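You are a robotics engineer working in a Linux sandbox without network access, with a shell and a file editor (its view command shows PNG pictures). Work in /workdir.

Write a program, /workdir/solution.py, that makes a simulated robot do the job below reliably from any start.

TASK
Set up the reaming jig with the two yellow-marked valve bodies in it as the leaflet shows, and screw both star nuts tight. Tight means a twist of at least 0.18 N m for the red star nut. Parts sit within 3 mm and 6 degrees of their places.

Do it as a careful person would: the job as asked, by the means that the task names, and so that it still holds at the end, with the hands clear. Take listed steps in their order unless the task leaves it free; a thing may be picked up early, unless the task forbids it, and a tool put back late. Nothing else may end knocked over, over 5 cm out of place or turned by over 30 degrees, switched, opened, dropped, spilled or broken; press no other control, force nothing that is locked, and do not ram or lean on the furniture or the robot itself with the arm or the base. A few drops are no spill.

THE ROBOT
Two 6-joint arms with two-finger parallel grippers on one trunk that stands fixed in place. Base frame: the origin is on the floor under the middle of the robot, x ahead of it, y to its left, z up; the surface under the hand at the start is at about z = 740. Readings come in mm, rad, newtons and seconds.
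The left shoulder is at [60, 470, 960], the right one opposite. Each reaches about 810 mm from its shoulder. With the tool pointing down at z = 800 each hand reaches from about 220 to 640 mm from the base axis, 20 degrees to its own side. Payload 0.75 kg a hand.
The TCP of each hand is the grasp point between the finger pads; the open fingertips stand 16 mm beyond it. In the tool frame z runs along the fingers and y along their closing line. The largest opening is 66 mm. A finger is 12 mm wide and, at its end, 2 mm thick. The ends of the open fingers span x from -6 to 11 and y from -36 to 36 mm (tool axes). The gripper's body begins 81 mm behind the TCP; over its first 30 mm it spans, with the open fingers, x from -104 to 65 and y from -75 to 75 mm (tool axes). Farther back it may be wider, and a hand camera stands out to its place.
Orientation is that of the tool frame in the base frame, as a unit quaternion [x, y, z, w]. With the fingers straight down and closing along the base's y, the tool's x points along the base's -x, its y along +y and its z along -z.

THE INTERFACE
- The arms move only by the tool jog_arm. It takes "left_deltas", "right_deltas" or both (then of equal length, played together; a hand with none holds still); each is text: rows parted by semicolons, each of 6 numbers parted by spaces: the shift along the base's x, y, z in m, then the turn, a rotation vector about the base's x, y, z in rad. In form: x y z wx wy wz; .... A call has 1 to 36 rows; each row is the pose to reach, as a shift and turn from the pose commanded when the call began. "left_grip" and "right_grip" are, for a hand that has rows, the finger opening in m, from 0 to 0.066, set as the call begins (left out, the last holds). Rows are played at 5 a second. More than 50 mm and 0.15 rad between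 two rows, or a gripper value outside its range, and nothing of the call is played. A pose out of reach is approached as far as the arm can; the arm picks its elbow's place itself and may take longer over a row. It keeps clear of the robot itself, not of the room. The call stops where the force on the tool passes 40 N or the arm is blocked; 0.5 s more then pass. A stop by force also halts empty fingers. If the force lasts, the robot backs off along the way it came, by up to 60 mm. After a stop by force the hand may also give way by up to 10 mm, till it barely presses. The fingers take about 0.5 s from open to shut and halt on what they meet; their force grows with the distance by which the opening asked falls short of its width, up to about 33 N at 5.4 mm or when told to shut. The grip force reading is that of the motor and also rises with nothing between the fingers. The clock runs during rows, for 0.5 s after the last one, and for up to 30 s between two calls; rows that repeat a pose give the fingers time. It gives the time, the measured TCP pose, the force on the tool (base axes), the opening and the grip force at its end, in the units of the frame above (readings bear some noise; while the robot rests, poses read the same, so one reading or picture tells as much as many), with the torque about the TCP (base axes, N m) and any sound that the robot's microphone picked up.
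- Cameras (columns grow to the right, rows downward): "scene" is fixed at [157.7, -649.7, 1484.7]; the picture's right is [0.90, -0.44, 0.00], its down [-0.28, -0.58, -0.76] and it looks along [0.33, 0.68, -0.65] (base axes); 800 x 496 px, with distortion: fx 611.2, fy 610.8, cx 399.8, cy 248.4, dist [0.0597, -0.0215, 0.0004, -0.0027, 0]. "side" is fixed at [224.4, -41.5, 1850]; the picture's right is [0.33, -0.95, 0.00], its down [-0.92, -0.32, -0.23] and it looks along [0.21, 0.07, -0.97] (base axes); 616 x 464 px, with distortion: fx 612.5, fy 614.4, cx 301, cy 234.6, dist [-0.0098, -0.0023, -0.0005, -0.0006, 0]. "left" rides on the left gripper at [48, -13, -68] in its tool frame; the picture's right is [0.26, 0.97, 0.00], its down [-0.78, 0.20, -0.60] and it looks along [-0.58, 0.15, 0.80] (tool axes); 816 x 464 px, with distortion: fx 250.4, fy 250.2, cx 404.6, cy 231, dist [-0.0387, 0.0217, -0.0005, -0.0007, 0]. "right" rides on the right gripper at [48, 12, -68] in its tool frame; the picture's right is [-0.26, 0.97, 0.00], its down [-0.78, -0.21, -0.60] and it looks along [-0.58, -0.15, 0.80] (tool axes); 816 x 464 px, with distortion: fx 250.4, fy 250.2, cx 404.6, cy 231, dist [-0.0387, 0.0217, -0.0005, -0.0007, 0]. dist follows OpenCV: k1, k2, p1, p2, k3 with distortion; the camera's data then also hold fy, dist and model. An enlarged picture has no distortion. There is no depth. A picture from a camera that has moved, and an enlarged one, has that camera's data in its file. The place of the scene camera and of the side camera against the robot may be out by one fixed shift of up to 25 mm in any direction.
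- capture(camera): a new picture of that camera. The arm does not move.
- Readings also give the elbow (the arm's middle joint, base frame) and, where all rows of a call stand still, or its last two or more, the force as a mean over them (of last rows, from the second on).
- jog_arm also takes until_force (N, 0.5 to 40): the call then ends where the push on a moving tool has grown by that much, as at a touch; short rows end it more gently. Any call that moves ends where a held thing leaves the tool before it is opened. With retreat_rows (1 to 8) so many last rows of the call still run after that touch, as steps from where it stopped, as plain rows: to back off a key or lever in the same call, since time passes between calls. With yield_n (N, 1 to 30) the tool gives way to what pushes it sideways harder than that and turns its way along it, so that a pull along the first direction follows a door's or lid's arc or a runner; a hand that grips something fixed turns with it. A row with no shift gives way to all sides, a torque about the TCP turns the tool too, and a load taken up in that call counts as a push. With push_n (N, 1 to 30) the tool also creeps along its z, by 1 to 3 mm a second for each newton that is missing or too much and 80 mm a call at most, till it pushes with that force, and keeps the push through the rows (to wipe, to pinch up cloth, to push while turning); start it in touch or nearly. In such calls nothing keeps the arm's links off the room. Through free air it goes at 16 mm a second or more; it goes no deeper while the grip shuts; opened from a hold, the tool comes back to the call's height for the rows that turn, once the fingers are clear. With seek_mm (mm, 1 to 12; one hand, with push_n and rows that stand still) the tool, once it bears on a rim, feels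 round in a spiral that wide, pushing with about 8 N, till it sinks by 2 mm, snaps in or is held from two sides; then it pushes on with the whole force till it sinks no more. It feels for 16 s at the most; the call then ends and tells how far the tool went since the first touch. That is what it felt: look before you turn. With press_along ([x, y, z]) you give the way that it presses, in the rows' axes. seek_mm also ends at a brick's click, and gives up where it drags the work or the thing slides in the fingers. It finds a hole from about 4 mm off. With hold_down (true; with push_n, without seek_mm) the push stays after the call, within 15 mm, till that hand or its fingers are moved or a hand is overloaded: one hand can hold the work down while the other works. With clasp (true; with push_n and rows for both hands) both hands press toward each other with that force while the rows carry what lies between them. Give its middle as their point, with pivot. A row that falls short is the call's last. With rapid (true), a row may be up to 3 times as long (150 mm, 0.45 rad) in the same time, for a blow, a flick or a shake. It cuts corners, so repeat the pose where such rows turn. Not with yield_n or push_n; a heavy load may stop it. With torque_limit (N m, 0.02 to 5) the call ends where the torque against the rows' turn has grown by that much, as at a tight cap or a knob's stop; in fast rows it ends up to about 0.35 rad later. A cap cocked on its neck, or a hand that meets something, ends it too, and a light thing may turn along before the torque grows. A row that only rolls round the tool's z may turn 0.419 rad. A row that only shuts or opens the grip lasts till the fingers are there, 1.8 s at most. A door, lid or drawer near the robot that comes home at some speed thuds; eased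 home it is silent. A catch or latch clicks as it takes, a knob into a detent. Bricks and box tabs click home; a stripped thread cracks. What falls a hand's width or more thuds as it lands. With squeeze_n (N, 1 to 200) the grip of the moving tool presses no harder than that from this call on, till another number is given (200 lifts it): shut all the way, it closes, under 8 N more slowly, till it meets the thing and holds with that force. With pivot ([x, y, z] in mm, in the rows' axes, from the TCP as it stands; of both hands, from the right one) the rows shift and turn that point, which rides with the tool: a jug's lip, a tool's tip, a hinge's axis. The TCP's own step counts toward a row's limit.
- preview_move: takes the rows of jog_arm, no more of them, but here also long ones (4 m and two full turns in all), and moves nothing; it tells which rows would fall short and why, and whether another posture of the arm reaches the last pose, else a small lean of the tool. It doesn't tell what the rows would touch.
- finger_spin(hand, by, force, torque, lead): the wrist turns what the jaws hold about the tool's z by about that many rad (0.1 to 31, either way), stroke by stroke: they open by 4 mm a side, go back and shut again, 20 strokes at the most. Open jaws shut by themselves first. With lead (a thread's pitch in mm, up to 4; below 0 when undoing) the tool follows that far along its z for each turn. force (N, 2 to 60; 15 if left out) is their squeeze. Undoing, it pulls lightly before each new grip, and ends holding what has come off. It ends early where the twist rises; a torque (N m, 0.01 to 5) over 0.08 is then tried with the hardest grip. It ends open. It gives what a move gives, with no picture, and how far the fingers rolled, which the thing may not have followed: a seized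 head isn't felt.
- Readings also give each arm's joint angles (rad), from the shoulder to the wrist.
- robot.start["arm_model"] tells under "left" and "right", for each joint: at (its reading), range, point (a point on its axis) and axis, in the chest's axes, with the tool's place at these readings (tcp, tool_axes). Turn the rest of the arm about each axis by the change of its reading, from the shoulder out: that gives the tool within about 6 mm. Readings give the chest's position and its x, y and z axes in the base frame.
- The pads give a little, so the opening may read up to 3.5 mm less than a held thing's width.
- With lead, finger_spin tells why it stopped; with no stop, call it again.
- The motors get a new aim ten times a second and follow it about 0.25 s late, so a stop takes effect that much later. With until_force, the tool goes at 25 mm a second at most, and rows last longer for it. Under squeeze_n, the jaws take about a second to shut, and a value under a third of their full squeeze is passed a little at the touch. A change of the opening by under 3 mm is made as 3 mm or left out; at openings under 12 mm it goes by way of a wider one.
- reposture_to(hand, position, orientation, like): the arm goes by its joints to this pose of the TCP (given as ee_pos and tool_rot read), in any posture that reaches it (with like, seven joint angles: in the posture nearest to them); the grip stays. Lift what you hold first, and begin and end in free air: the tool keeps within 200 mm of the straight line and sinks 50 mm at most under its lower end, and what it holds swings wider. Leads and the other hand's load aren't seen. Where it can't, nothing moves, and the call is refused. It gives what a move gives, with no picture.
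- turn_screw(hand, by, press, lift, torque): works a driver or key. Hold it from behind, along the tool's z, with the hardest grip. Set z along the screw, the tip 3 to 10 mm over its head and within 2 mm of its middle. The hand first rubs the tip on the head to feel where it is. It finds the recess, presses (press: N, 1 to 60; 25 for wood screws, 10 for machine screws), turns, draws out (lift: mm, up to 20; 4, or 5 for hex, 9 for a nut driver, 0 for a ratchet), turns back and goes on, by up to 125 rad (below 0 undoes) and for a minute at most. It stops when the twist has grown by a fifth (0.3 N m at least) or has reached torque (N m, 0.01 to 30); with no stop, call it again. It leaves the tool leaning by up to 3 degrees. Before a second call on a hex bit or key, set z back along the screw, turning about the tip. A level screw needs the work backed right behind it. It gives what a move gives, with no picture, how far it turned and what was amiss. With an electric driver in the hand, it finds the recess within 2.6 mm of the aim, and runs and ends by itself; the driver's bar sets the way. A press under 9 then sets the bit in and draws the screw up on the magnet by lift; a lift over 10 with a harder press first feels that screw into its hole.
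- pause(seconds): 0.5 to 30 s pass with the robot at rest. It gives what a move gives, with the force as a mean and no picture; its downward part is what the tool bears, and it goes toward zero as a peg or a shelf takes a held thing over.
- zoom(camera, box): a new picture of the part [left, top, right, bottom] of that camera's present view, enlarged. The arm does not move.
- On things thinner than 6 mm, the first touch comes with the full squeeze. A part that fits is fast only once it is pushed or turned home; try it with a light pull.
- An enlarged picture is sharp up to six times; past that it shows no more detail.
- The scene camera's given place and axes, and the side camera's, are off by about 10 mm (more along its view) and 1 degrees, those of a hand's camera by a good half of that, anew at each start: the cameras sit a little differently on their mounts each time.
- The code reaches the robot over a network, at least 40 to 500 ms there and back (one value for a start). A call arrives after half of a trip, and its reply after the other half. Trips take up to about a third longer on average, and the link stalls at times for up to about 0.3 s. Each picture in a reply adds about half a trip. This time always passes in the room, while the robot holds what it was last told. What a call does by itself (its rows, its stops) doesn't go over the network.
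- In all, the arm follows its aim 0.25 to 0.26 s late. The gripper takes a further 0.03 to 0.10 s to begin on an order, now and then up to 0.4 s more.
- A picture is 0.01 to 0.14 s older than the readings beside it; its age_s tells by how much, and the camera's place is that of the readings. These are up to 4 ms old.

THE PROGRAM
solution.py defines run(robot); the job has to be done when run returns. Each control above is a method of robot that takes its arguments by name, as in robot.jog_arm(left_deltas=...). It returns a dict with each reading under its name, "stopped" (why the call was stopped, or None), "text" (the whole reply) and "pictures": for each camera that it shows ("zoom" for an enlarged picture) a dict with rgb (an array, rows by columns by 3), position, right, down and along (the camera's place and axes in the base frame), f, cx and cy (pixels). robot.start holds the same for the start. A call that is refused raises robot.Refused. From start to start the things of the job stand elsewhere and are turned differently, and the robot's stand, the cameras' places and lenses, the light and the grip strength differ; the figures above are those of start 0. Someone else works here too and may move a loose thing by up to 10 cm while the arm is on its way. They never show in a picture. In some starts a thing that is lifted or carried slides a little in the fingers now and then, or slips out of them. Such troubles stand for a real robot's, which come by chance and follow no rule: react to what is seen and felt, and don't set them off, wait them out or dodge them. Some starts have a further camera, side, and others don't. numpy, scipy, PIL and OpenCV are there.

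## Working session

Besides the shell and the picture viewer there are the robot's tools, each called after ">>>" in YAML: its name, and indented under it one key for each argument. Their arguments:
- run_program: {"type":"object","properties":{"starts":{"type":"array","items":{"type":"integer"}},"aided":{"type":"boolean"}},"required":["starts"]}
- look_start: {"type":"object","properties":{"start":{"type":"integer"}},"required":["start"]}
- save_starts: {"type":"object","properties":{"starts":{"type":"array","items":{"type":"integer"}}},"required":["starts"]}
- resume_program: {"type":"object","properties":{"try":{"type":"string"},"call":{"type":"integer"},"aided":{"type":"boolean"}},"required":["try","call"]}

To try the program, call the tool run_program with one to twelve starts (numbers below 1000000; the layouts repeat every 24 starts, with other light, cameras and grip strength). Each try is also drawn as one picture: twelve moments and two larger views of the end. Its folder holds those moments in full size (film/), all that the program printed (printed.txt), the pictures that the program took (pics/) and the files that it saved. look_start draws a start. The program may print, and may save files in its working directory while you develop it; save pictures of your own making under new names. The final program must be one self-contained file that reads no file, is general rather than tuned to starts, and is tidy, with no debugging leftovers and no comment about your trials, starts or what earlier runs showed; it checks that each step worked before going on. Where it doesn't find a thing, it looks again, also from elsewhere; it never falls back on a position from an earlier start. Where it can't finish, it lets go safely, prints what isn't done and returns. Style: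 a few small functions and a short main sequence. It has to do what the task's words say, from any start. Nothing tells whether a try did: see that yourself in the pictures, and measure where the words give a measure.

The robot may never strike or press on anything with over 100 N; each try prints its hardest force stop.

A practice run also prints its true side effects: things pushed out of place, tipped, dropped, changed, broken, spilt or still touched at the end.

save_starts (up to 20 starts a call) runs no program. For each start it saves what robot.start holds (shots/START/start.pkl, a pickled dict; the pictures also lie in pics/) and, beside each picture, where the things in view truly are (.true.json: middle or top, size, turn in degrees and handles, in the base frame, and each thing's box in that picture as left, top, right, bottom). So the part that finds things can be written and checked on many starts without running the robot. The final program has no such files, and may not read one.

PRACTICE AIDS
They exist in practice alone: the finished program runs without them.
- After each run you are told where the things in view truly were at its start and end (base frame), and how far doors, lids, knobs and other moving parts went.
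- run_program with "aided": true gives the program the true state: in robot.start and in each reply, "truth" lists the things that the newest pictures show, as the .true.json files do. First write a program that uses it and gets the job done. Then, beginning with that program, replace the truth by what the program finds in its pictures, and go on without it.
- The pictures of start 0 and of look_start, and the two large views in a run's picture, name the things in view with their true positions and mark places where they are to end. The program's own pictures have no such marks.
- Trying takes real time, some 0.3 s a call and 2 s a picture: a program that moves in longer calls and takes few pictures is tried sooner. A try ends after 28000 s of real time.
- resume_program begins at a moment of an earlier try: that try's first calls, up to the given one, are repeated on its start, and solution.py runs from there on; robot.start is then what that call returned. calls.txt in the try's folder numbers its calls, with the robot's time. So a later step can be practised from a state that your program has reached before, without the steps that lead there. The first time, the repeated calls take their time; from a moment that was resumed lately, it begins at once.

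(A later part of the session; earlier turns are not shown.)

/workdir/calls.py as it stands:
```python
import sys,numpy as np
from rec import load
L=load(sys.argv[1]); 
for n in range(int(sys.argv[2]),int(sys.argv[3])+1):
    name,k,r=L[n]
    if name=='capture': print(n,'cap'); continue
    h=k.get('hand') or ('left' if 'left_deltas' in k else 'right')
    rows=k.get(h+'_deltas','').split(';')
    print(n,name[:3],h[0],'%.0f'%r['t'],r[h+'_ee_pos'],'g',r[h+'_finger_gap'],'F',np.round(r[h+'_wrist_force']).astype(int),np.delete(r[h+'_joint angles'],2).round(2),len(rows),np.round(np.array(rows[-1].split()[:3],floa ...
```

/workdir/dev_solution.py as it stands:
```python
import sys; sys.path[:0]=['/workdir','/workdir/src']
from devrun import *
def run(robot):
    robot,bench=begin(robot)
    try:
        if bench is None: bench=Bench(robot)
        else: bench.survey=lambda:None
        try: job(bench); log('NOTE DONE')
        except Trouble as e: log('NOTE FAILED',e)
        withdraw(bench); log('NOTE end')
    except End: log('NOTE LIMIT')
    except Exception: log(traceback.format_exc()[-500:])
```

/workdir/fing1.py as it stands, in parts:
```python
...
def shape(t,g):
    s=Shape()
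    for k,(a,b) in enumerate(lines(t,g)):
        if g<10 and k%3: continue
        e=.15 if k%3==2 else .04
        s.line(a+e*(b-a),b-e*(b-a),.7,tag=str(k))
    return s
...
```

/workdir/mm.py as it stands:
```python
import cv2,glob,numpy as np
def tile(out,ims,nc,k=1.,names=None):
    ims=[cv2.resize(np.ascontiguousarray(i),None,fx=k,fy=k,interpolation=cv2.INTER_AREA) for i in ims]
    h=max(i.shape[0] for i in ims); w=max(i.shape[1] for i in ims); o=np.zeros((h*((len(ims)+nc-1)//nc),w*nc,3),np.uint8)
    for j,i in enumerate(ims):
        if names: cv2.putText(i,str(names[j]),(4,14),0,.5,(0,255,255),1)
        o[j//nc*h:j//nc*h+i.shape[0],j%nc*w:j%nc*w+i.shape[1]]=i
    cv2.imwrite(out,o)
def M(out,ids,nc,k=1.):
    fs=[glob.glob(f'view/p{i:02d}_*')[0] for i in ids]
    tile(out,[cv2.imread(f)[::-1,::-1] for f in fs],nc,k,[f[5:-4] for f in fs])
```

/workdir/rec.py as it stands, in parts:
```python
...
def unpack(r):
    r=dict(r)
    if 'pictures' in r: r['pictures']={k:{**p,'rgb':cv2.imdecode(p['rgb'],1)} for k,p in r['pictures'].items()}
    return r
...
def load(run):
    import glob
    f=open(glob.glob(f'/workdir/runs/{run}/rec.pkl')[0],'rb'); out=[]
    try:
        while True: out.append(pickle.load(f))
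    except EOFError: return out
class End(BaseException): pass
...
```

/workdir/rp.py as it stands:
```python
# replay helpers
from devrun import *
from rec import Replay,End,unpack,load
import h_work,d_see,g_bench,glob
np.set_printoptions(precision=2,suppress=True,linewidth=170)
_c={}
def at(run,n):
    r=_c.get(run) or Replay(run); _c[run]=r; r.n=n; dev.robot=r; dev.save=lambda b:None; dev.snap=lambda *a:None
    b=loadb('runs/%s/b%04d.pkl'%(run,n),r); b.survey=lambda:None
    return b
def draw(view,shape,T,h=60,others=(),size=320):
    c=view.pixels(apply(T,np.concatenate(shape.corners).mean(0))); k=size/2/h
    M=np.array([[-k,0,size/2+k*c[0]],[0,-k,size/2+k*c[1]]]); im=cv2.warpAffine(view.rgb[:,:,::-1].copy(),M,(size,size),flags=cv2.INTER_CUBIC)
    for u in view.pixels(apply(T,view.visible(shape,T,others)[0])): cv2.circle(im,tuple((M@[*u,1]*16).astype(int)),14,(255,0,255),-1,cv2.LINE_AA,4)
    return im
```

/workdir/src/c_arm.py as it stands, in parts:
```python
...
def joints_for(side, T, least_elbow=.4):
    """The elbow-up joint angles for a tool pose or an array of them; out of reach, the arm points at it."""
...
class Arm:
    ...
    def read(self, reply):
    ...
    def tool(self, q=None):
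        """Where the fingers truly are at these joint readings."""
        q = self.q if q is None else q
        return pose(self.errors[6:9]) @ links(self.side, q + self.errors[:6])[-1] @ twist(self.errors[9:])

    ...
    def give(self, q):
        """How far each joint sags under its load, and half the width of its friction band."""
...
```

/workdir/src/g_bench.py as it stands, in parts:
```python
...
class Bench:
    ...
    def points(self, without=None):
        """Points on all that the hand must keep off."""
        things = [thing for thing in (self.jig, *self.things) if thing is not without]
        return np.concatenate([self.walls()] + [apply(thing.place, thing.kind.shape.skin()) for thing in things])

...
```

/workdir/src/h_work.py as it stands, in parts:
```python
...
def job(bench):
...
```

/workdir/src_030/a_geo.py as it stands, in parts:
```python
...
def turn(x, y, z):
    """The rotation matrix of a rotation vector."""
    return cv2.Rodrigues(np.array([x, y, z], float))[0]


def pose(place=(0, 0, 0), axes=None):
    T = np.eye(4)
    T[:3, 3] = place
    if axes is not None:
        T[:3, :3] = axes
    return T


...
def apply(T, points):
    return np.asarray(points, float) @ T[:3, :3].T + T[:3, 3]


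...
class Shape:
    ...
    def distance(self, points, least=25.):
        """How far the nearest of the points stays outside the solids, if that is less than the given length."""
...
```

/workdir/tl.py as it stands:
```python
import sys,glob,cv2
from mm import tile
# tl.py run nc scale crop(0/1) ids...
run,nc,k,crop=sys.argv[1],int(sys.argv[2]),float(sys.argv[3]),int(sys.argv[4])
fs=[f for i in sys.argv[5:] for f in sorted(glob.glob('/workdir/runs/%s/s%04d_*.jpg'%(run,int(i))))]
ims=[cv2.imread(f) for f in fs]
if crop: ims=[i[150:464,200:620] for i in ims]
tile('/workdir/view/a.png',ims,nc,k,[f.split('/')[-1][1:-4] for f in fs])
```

```bash
cd /workdir; awk '$1>=375 && $1<=403 || $1>=521 && $1<=570' runs/033_start109/log.txt | grep -v "settle\|fits" | cut -c1-420; python calls.py 033_start109 385 393;  python calls.py 033_start109 533 551 | cut -c1-130; python tl.py 033_start109 4 0.9 1 534 551 553 557 560 564 568
```

```text
 375   734    cal 0.84 [-0.1 -0.0 -0.4] [0.2 0.1 0.0] 1.93
 375   734   seat 0.96 [-0.1 0.5 0.1] 0.29
 375   734 MOVE bridge plate <373.6 19.9 739.9 y64.7 t0.1> [0.0 10.0] <518.0 6.7 824.0 y-88.9 t0.0> left 40 3.65 <377.7 28.5 756.5 y-115.3 t30.1> <517.8 16.1 840.7 y-88.9 t30.0>
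 381   755    cal 0.75 [-0.0 0.1 -0.0] [0.0 -0.0 0.1] 0.41
 381   755   locate <373.6 19.9 739.9 y64.7 t0.1> <374.2 20.6 739.4 y64.5 t0.3> 0.94
 386   762   gripped 39.70 40 [-0.9 -0.6 -0.2]
 390   770    cal 0.92 [0.2 -0.5 -0.1] [-0.1 -0.0 0.1] 0.63
 390   770   in hand 0.85 [0.2 -0.2 -0.5] [3.5 0.1 2.2] 39.70
 390   770 TROUBLE out of reach
 391   774 TROUBLE stopped in row 7 (left hand): the force on the tool passed its limit at 40 N (the readings are from after the stop); the commanded pose is now the measured one
 396   784   in hand 0.87 [-0.1 0.0 0.2] [-0.2 -8.4 -0.5] 39.70
 401   790   lower [-0.2 -0.1 -14.4] [1.0 -0.5 -5.9] [1.6 -0.6 -3.1] [0.4 -0.3 -1.4] [0.3 -0.3 -1.4] [0.2 -0.3 -1.3]
 403   794 MOVE bridge plate <349.8 290.3 741.3 y-0.7 t0.6> [0.0 10.0] <518.0 6.7 824.0 y-88.9 t0.0> left 40 5.28 <360.4 290.4 757.0 y179.0 t37.3> <517.8 17.2 839.7 y-88.9 t37.0>
 521   987 MOVE washer <342.0 3.2 740.5 y52.6 t0.8> [-102.0 10.0] <516.0 108.6 836.0 y-88.9 t0.0> left 24 0.35 <341.6 3.3 760.2 y119.9 t15.7> <515.8 108.9 855.7 y136.1 t16.0>
 527  1007    cal 0.66 [-0.1 0.4 -0.0] [0.0 -0.0 -0.0] 0.49
 527  1007   locate <342.0 3.2 740.5 y52.6 t0.8> <342.8 0.9 739.7 y52.6 t0.7> 0.76
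 531  1014   gripped 22.50 24 [0.4 0.3 -0.3]
 535  1020    cal 0.80 [-0.3 0.2 -0.2] [0.3 -0.2 0.1] 9.73
 535  1020   in hand 0.81 [-0.6 0.1 1.1] [-0.1 -2.3 0.0] 22.50
 548  1035   lower [-0.4 0.4 -36.3] [0.3 -1.2 -28.0] [0.1 1.5 -27.0] [-1.7 -2.4 -26.0] [0.4 1.9 -26.5] [-0.6 0.0 -26.9] [1.2 2.0 -24.0] [0.1 0.1 -23.0] [1.8 3.2 -20.3] [1.7 3.3 -19.8] [1.3 3.9 -19.2] [0.3 4.0 -19.5] [-0.7 4.8 -19.1] [-1.8 5.1 -18.7]
 551  1039    cal 0.83 [-0.5 0.1 0.0] [0.3 -0.1 0.1] 6.19
 551  1039   seat 0.27 [-4.7 -1.6 5.5] 7.38
 553  1041    cal 0.84 [-0.1 0.2 -0.3] [0.1 -0.3 0.2] 6.98
 553  1041   seat 0.32 [-4.7 -2.5 5.2] 6.59
 553  1041 TROUBLE the washer is not in its seat
 557  1046    cal 0.82 [-0.7 -0.7 0.4] [-0.1 0.1 0.1] 3.19
 560  1051    cal 0.82 [-0.8 -0.0 0.9] [0.3 0.2 0.3] 14.37
 564  1057    cal 0.65 [-0.4 -0.4 0.7] [-0.1 -0.2 -0.1] 5.05
 568  1065    cal 0.80 [-1.0 0.2 0.9] [0.2 0.1 0.2] 8.57
 568  1065 NOTE examined 1 0 None None 
385 jog l 760 [381.2, 25.7, 756.0] g 53.6 F [-4  5  4] [0.77 0.88 1.31 0.66 0.91 1.47] 2 [-2.4  0.5 -0.4] 
386 jog l 762 [380.6, 25.8, 755.8] g 39.7 F [-1  3  6] [0.77 0.88 1.31 0.66 0.91 1.47] 4 [0. 0. 0.] 
387 jog l 764 [378.8, 26.2, 775.4] g 39.7 F [ 5 -6 -7] [0.77 0.84 1.32 0.64 0.94 1.51] 5 [ 2.1 -2.1 41.1] 
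388 jog l 768 [516.6, 14.9, 905.4] g 39.7 F [-10   7  -4] [0.66 1.   0.56 0.43 1.31 2.18] 19 [137.3  -5.2 119.1] 
389 jog l 770 [519.0, 12.7, 886.2] g 39.7 F [ 0 -1  0] [0.66 1.02 0.57 0.44 1.27 2.16] 4 [  2.3  -2.8 -24.2] 
390 cap
391 jog l 774 [502.5, 32.2, 862.5] g 39.7 F [-5  4 -4] [0.66 1.01 0.64 0.4  1.33 2.07] 31 [-155.6  272.4  -88.4] stopped in row 7 (left hand): the force on the tool passed its limit a
392 jog l 776 [501.9, 31.0, 915.0] g 39.7 F [ 6 -5 -5] [0.66 0.95 0.58 0.4  1.4  2.1 ] 7 [-3.6  2.6 68.2] 
393 rep l 777 [501.7, 31.3, 913.3] g 39.7 F [ 8 -5 -3] [0.66 0.95 0.59 0.4  1.4  2.1 ] 1 [] 
533 jog l 1019 [521.5, 106.0, 910.1] g 22.5 F [-7  5 -2] [ 0.66  0.71  1.01  0.03  1.17 -0.12] 14 [171.6 106.6 120.9] 
534 jog l 1020 [520.1, 103.6, 892.0] g 22.5 F [ 1 -1  2] [ 0.66  0.72  1.05  0.03  1.11 -0.12] 3 [ -4.2  -3.7 -23.3] 
535 cap
536 jog l 1022 [520.2, 104.6, 883.8] g 22.5 F [-7  4  0] [ 0.66  0.77  0.98  0.02  1.18 -0.12] 2 [ 2.3  0.1 -3.2] 
537 jog l 1023 [520.5, 102.1, 882.8] g 22.5 F [-4  3  1] [ 0.66  0.77  0.98  0.03  1.17 -0.11] 2 [ 0.6 -2.3 -2.3] 
538 jog l 1024 [522.2, 105.7, 881.9] g 22.5 F [-4  3 -1] [ 0.66  0.78  0.98  0.02  1.18 -0.13] 2 [ 2.6  5.8 -0.8] 
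539 jog l 1025 [520.0, 101.6, 882.4] g 22.5 F [ 2 -1 -3] [ 0.67  0.78  0.98  0.03  1.18 -0.12] 3 [-3.8 -6.4 17.1] 
540 jog l 1026 [521.2, 103.4, 882.7] g 22.5 F [ 6 -4  0] [ 0.66  0.78  0.98  0.03  1.18 -0.11] 2 [ 3.2  4.7 -0.3] 
541 jog l 1027 [519.4, 101.5, 879.9] g 22.5 F [-1  0  1] [ 0.67  0.78  0.98  0.03  1.18 -0.12] 3 [ -5.   -2.4 -22.7] 
542 jog l 1028 [520.5, 103.4, 878.8] g 22.5 F [ 5 -4 -3] [ 0.66  0.78  0.99  0.03  1.17 -0.12] 3 [ 4.6  2.3 20.3] 
543 jog l 1030 [518.8, 100.3, 876.1] g 22.5 F [ 0 -1  2] [ 0.67  0.78  1.    0.02  1.16 -0.1 ] 4 [ -4.1  -1.7 -23.9] 
544 jog l 1031 [518.8, 100.3, 875.7] g 22.5 F [-2  3  3] [ 0.67  0.78  1.    0.02  1.16 -0.1 ] 2 [ 1.5  0.6 -2.1] 
545 jog l 1032 [519.2, 99.6, 874.9] g 22.5 F [ 3 -2 11] [ 0.67  0.78  1.    0.03  1.15 -0.11] 2 [-1.1  1.5 -3.7] 
546 jog l 1033 [520.2, 99.5, 875.3] g 22.5 F [-3  2  0] [ 0.67  0.79  0.98  0.02  1.16 -0.11] 2 [ 3.9 -1.7  5.1] 
547 jog l 1034 [521.1, 98.8, 874.9] g 22.5 F [-7  5  4] [ 0.67  0.79  0.98  0.03  1.16 -0.11] 2 [-0.7 -0.3 -3.6] 
548 jog l 1035 [522.0, 98.4, 874.5] g 22.5 F [-1  0  9] [ 0.67  0.79  0.98  0.02  1.15 -0.11] 2 [-1.4  1.9 -4.6] 
549 jog l 1037 [522.0, 98.3, 874.6] g 30.5 F [ 0 -1  0] [ 0.67  0.79  0.98  0.02  1.15 -0.11] 4 [0. 0. 0.] 
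550 jog l 1039 [522.3, 99.3, 892.5] g 30.5 F [ 1 -1 -3] [ 0.67  0.77  0.96  0.02  1.19 -0.11] 6 [ 5.5 -4.4 48. ] 
551 cap
```

```bash
cd /workdir; cat > t35.py <<'E'
# friction residuals from records
from rp import *
import glob
out=[]
for d in sorted(glob.glob('runs/033_*')+glob.glob('runs/031_*')):
    run=os.path.basename(d); L=load(run)
    class R: start=unpack(L[0][2])
    arms={n:Arm(R,n) for n in SIDES}; aim={n:None for n in SIDES}
    for n,(name,k,r) in enumerate(L[1:],1):
        if name=='capture': continue
        h=k.get('hand') or ('left' if 'left_deltas' in k else 'right'); a=arms[h]; q0=a.q; a.read(r)
        if name=='reposture_to': aim[h]=pose(k['position'],Rotation.from_quat(k['orientation']).as_matrix()); continue
        if r['stopped'] or 'out of reach' in r['text']: aim={n:None for n in SIDES}; continue
        if aim[h] is None: continue
        rows=k[h+'_deltas'].split(';'); row=np.array(rows[-1].split(),float)
        old=joints_for(a.side,aim[h],.25)
        aim[h]=pose(aim[h][:3,3]+row[:3]*1000,turn(*row[3:])@aim[h][:3,:3])
        qa=joints_for(a.side,aim[h],.25); sag,stick=a.give(a.q)
        out.append((run,h,n,q0,a.q,old,qa,sag,stick,len(rows),r[h+'_finger_gap']))
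    del L
pickle.dump(out,open('fr.pkl','wb')); print(len(out))
E
OMP_NUM_THREADS=1 python t35.py; cat > t36.py <<'E'
import pickle,numpy as np
from scipy.optimize import least_squares
np.set_printoptions(precision=2,suppress=True,linewidth=150)
D=pickle.load(open('fr.pkl','rb'))
for j in range(6):
    X=[];Y=[]; hist={}
    for run,h,n,q0,q,old,qa,sag,stick,nr,gap in D:
        H=hist.setdefault((run,h),[])
        dq=q[j]-q0[j]
        if abs(dq)<.0012 or abs(qa[j]-old[j])<1e-4: continue
        s=np.sign(dq); e=(qa[j]-q[j]+sag[j]-s*stick[j])*1000
        if abs(e)>25 or s!=np.sign(qa[j]-old[j]): continue
        near=[x for x in H[-8:] if np.linalg.norm(x[2]-q)<.15]
        same=[x[1] for x in near if x[0]==s]; opp=[x[1] for x in near if x[0]!=s]
        glob=np.median([x[0]*x[1] for x in H]) if len(H)>10 else 0
        if same and opp and np.abs(q-q0).max()<.06: X.append([same[-1]-s*glob,opp[-1]+s*glob,s*glob,np.mean(same)-s*glob,np.mean(opp)+s*glob,s*min(abs(dq)*1000,10),s]); Y.append(e)
        H.append((s,e,q))
    X=np.array(X);Y=np.array(Y); print('joint',j,len(Y),'mad %.2f'%np.median(np.abs(Y)))
    for cols in ([2],[0,1,2],[2,3,4],[0,1,2,3,4,5,6]):
        r=least_squares(lambda w:X[:,cols]@w-Y,np.zeros(len(cols)),loss='soft_l1',f_scale=.5); print('   ',cols,r.x,'mad %.2f p90 %.2f'%(np.median(np.abs(r.fun)),np.percentile(np.abs(r.fun),90)))
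E
python t36.py
```

```text
9830
joint 0 650 mad 1.04
    [2] [0.3] mad 1.03 p90 2.75
    [0, 1, 2] [0.2  0.26 0.47] mad 0.91 p90 2.20
    [2, 3, 4] [0.43 0.22 0.2 ] mad 0.94 p90 2.28
    [0, 1, 2, 3, 4, 5, 6] [ 0.08  0.43  0.47  0.08 -0.08 -0.3   0.83] mad 0.89 p90 2.08
joint 1 1146 mad 2.41
    [2] [0.67] mad 2.41 p90 6.47
    [0, 1, 2] [0.32 0.18 0.55] mad 2.10 p90 5.61
    [2, 3, 4] [0.62 0.36 0.17] mad 2.05 p90 5.68
    [0, 1, 2, 3, 4, 5, 6] [ 0.25  0.04  0.85  0.18  0.13 -0.34  2.36] mad 1.84 p90 5.41
joint 2 1891 mad 4.28
    [2] [0.94] mad 4.15 p90 11.27
    [0, 1, 2] [0.28 0.22 0.99] mad 3.63 p90 9.92
    [2, 3, 4] [1.04 0.26 0.25] mad 3.56 p90 10.00
    [0, 1, 2, 3, 4, 5, 6] [ 0.15  0.11  0.7   0.15  0.17 -0.68  4.  ] mad 3.14 p90 9.37
joint 3 863 mad 2.51
    [2] [1.23] mad 2.33 p90 6.33
    [0, 1, 2] [0.32 0.13 1.22] mad 2.07 p90 6.03
    [2, 3, 4] [1.24 0.34 0.16] mad 2.02 p90 5.77
    [0, 1, 2, 3, 4, 5, 6] [ 0.07  0.14  0.44  0.23  0.07 -0.55  2.08] mad 1.69 p90 4.98
joint 4 1758 mad 3.61
    [2] [0.82] mad 3.39 p90 9.02
    [0, 1, 2] [0.29 0.11 0.83] mad 3.21 p90 8.48
    [2, 3, 4] [0.82 0.28 0.18] mad 3.20 p90 8.41
    [0, 1, 2, 3, 4, 5, 6] [ 0.21 -0.    0.24  0.1   0.17 -0.65  3.76] mad 2.78 p90 7.60
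joint 5 1189 mad 2.91
    [2] [1.11] mad 2.76 p90 7.55
    [0, 1, 2] [0.29 0.18 1.02] mad 2.52 p90 7.02
    [2, 3, 4] [0.97 0.33 0.23] mad 2.54 p90 6.86
    [0, 1, 2, 3, 4, 5, 6] [ 0.14  0.13  0.28  0.19  0.11 -0.51  2.07] mad 2.14 p90 6.14
```

```bash
cd /workdir; python tl.py 033_start109 4 0.9 1 535 551 553 557 560 564 568 572
```

```text
(no output)
```

```bash
cd /workdir; cat > t37.py <<'E'
from rp import *
b=at('033_start109',375); dev.quiet=True
of=Arm.follow
def f(self,path,*a,**k):
    if dev.robot.n==390:
        pts=b.points()
        for q in [self.q]+path[:9]:
            P=self.tool(q)@self.grasp; print(q,P[:3,3],P[:3,2],'%.0f'%np.degrees(np.arctan2(P[1,0],P[0,0])),'d %.1f'%BRIDGE.shape.distance(apply(inv(P),pts),40))
        try: of(self,path,*a,**k)
        except Trouble: pass
        P=self.tool()@self.grasp; print('stop',self.q,P[:3,3],P[:3,2],'%.0f'%np.degrees(np.arctan2(P[1,0],P[0,0])),'d %.1f'%BRIDGE.shape.distance(apply(inv(P),pts),40)); raise End()
    return of(self,path,*a,**k)
Arm.follow=f
try: job(b)
except End: pass
L=dev.robot.log; print('\n'.join(L[391][1]['left_deltas'].split(';')[:9])); print(L[391][2]['text'][-500:])
E
python t37.py
```

```text
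[0.66 1.02 0.57 0.44 1.27 2.16] [518.14   7.96 871.43] [-0.07 -0.    1.  ] 91 d 12.9
[0.66 0.98 0.57 0.43 1.31 2.18] [514.22  10.88 896.97] [-0.07 -0.    1.  ] 91 d 38.6
[0.66 0.95 0.62 0.4  1.33 2.1 ] [509.17  20.82 896.2 ] [-0.11 -0.04  0.99] 86 d 34.6
[0.66 0.92 0.66 0.38 1.34 2.01] [503.78  31.08 895.44] [-0.14 -0.06  0.99] 81 d 30.7
[0.66 0.89 0.7  0.35 1.36 1.92] [498.07  41.62 894.72] [-0.17 -0.09  0.98] 77 d 27.2
[0.66 0.86 0.75 0.33 1.38 1.83] [492.06  52.43 894.02] [-0.2  -0.1   0.97] 72 d 40.0
[0.65 0.85 0.79 0.3  1.38 1.74] [487.32  62.35 885.28] [-0.23 -0.12  0.97] 66 d 37.4
[0.65 0.84 0.8  0.28 1.41 1.65] [483.62  71.55 884.14] [-0.25 -0.13  0.96] 61 d 36.9
[0.65 0.84 0.8  0.25 1.45 1.56] [480.25  80.55 884.66] [-0.28 -0.13  0.95] 56 d 37.8
[0.65 0.85 0.8  0.23 1.48 1.47] [477.98  88.78 878.81] [-0.3  -0.13  0.95] 50 d 32.3
stop [0.66 1.01 0.64 0.4  1.33 2.07] [499.84  28.51 846.47] [-0.05 -0.09  0.99] 85 d -3.6
-0.000549 0.000729 0.013347 -0.004750 -0.008724 -0.000431
 -0.001312 0.001642 0.026646 -0.009446 -0.017480 -0.000774
 -0.002288 0.002737 0.039891 -0.014089 -0.026265 -0.001027
 -0.003475 0.004014 0.053077 -0.018683 -0.035079 -0.001188
 -0.008400 0.014435 0.049710 0.025674 -0.066468 -0.084246
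 -0.013270 0.024381 0.048404 0.065327 -0.097037 -0.167340
 -0.018448 0.034602 0.047095 0.103486 -0.124202 -0.252915
 -0.023918 0.045078 0.045789 0.139892 -0.147982 -0.340861
 -0.027787 0.054336 0.036629 0.174110 -0.168527 -0.431037
35.6
right_grasp_force: 0.1
right_joint angles: [-0.063, -0.461, 0.0, 2.154, 0.028, 1.424, -0.01]
right_elbow: [-20.1, -465.0, 1255.0]
left joints allow a turn about the tool's z of: [5.061, -0.873]
chest position: [0.0, 0.1, 960.2]
chest axes: [[1.0, 0.0, -0.0001], [0.0, 1.0, 0.0], [0.0001, 0.0, 1.0]]
stops so far: 1, the hardest at 40 N
stopped in row 7 (left hand): the force on the tool passed its limit at 40 N (the readings are from after the stop); the commanded pose is now the measured one
```

```bash
cd /workdir; cat > solution.py <<'E'
import sys; sys.path[:0]=['/workdir','/workdir/src']
from devrun import *
from rec import load
def run(robot):
    f=open('log.txt','w'); L=load('033_start109'); rows=[np.array(r.split(),float) for r in L[391][1]['left_deltas'].split(';')]
    def rel(r,b): return np.r_[r[:3]-b[:3],Rotation.from_matrix(turn(*r[3:])@turn(*b[3:]).T).as_rotvec()]
    def play(rs,b):
        r=robot.jog_arm(left_deltas='; '.join(' '.join('%.6f'%v for v in rel(x,b)) for x in rs))
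        print(r['t'],r['left_ee_pos'],r['left_wrist_force'],r['left_joint angles'],r['stopped'],file=f,flush=True); return r
    play(rows[:5],np.zeros(6))
    for k in range(5,9):
        if play([rows[k]],rows[k-1])['stopped']: break
E
```

```text
(no output)
```

>>> resume_program:
  try: "033_start109"
  call: 390

```text
start 109: the program ran to its end; ended at 776 s after 5 calls; force stops 1, the hardest at 40 N; side effects: rj bridge is still touched; picture: runs/034_start109/film.png
truly, at the start (base frame, mm): black vee block middle [392.0, 370.0, 753.0], turned -5.0 degrees; black vee block middle [560.0, 236.0, 753.0], turned -100.0 degrees; black vee block middle [530.0, 466.0, 753.0], turned 92.0 degrees; black vee block middle [395.0, 235.0, 753.0], turned 46.0 degrees; black vee block middle [611.0, 107.0, 753.0], turned 173.0 degrees; black vee block middle [545.0, 348.0, 753.0], turned 102.0 degrees; blue bridge plate middle [376.0, 17.0, 746.0], turned -116.0 degrees; yellow-marked valve body middle [615.0, -10.0, 765.0], turned -141.0 degrees; guide pillar middle [647.0, 295.0, 789.0], turned -103.0 degrees; knurled guide bush middle [492.0, -240.0, 751.0], turned 73.0 degrees; thick brass washer middle [655.0, -344.0, 744.0], turned 129.0 degrees; yellow-marked valve body middle [476.0, -441.0, 765.0], turned 82.0 degrees; guide pillar middle [636.0, 246.0, 789.0], turned -103.0 degrees; knurled guide bush middle [447.0, -324.0, 751.0], turned 11.0 degrees; thick brass washer middle [433.0, -158.0, 744.0], turned -155.0 degrees; red star nut middle [401.0, -383.0, 750.0], turned -13.0 degrees
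truly, at the end (base frame, mm): black vee block middle [520.0, -77.0, 766.0], turned -180.0 degrees; black vee block middle [520.0, 23.0, 766.0], turned 0.0 degrees; black vee block middle [520.0, 77.0, 766.0], turned -179.0 degrees; black vee block middle [493.0, -50.0, 766.0], turned -90.0 degrees; black vee block middle [493.0, 49.0, 766.0], turned -90.0 degrees; blue bridge plate middle [482.0, 56.0, 836.0], turned -115.0 degrees; yellow-marked valve body middle [508.0, 49.0, 798.0], turned -90.0 degrees; guide pillar middle [520.0, -132.0, 791.0], turned -156.0 degrees; knurled guide bush middle [492.0, -240.0, 751.0], turned 73.0 degrees; thick brass washer middle [655.0, -344.0, 744.0], turned 129.0 degrees; yellow-marked valve body middle [508.0, -50.0, 798.0], turned -90.0 degrees; guide pillar middle [520.0, 132.0, 791.0], turned -141.0 degrees; knurled guide bush middle [447.0, -324.0, 751.0], turned 11.0 degrees; thick brass washer middle [433.0, -158.0, 744.0], turned -155.0 degrees; red star nut middle [401.0, -383.0, 750.0], turned -13.0 degrees; red star nut middle [579.0, -322.0, 750.0], turned -1.0 degrees
```

```bash
cd /workdir; cat runs/034*/log.txt; cp dev_solution.py solution.py
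```

```text
772.2 [507.9, 26.9, 873.7] [2.4, -1.1, 0.6] [0.658, 1.016, 0.0, 0.602, 0.41, 1.33, 2.1] stopped in row 5 (left hand): the force on the tool passed its limit at 40 N (the readings are from after the stop); the commanded pose is now the measured one
773.0 [501.8, 36.0, 860.9] [9.3, -7.3, -2.7] [0.66, 1.014, 0.0, 0.635, 0.379, 1.347, 2.021] None
773.8 [496.3, 46.7, 856.0] [8.6, -7.9, -4.2] [0.661, 0.988, 0.0, 0.691, 0.346, 1.354, 1.937] None
774.6 [489.9, 57.7, 855.5] [10.4, -8.3, -4.8] [0.663, 0.953, 0.0, 0.75, 0.314, 1.363, 1.848] None
775.6 [485.6, 64.6, 847.9] [8.7, -8.4, -2.5] [0.67, 0.946, 0.0, 0.784, 0.278, 1.363, 1.765] None
```

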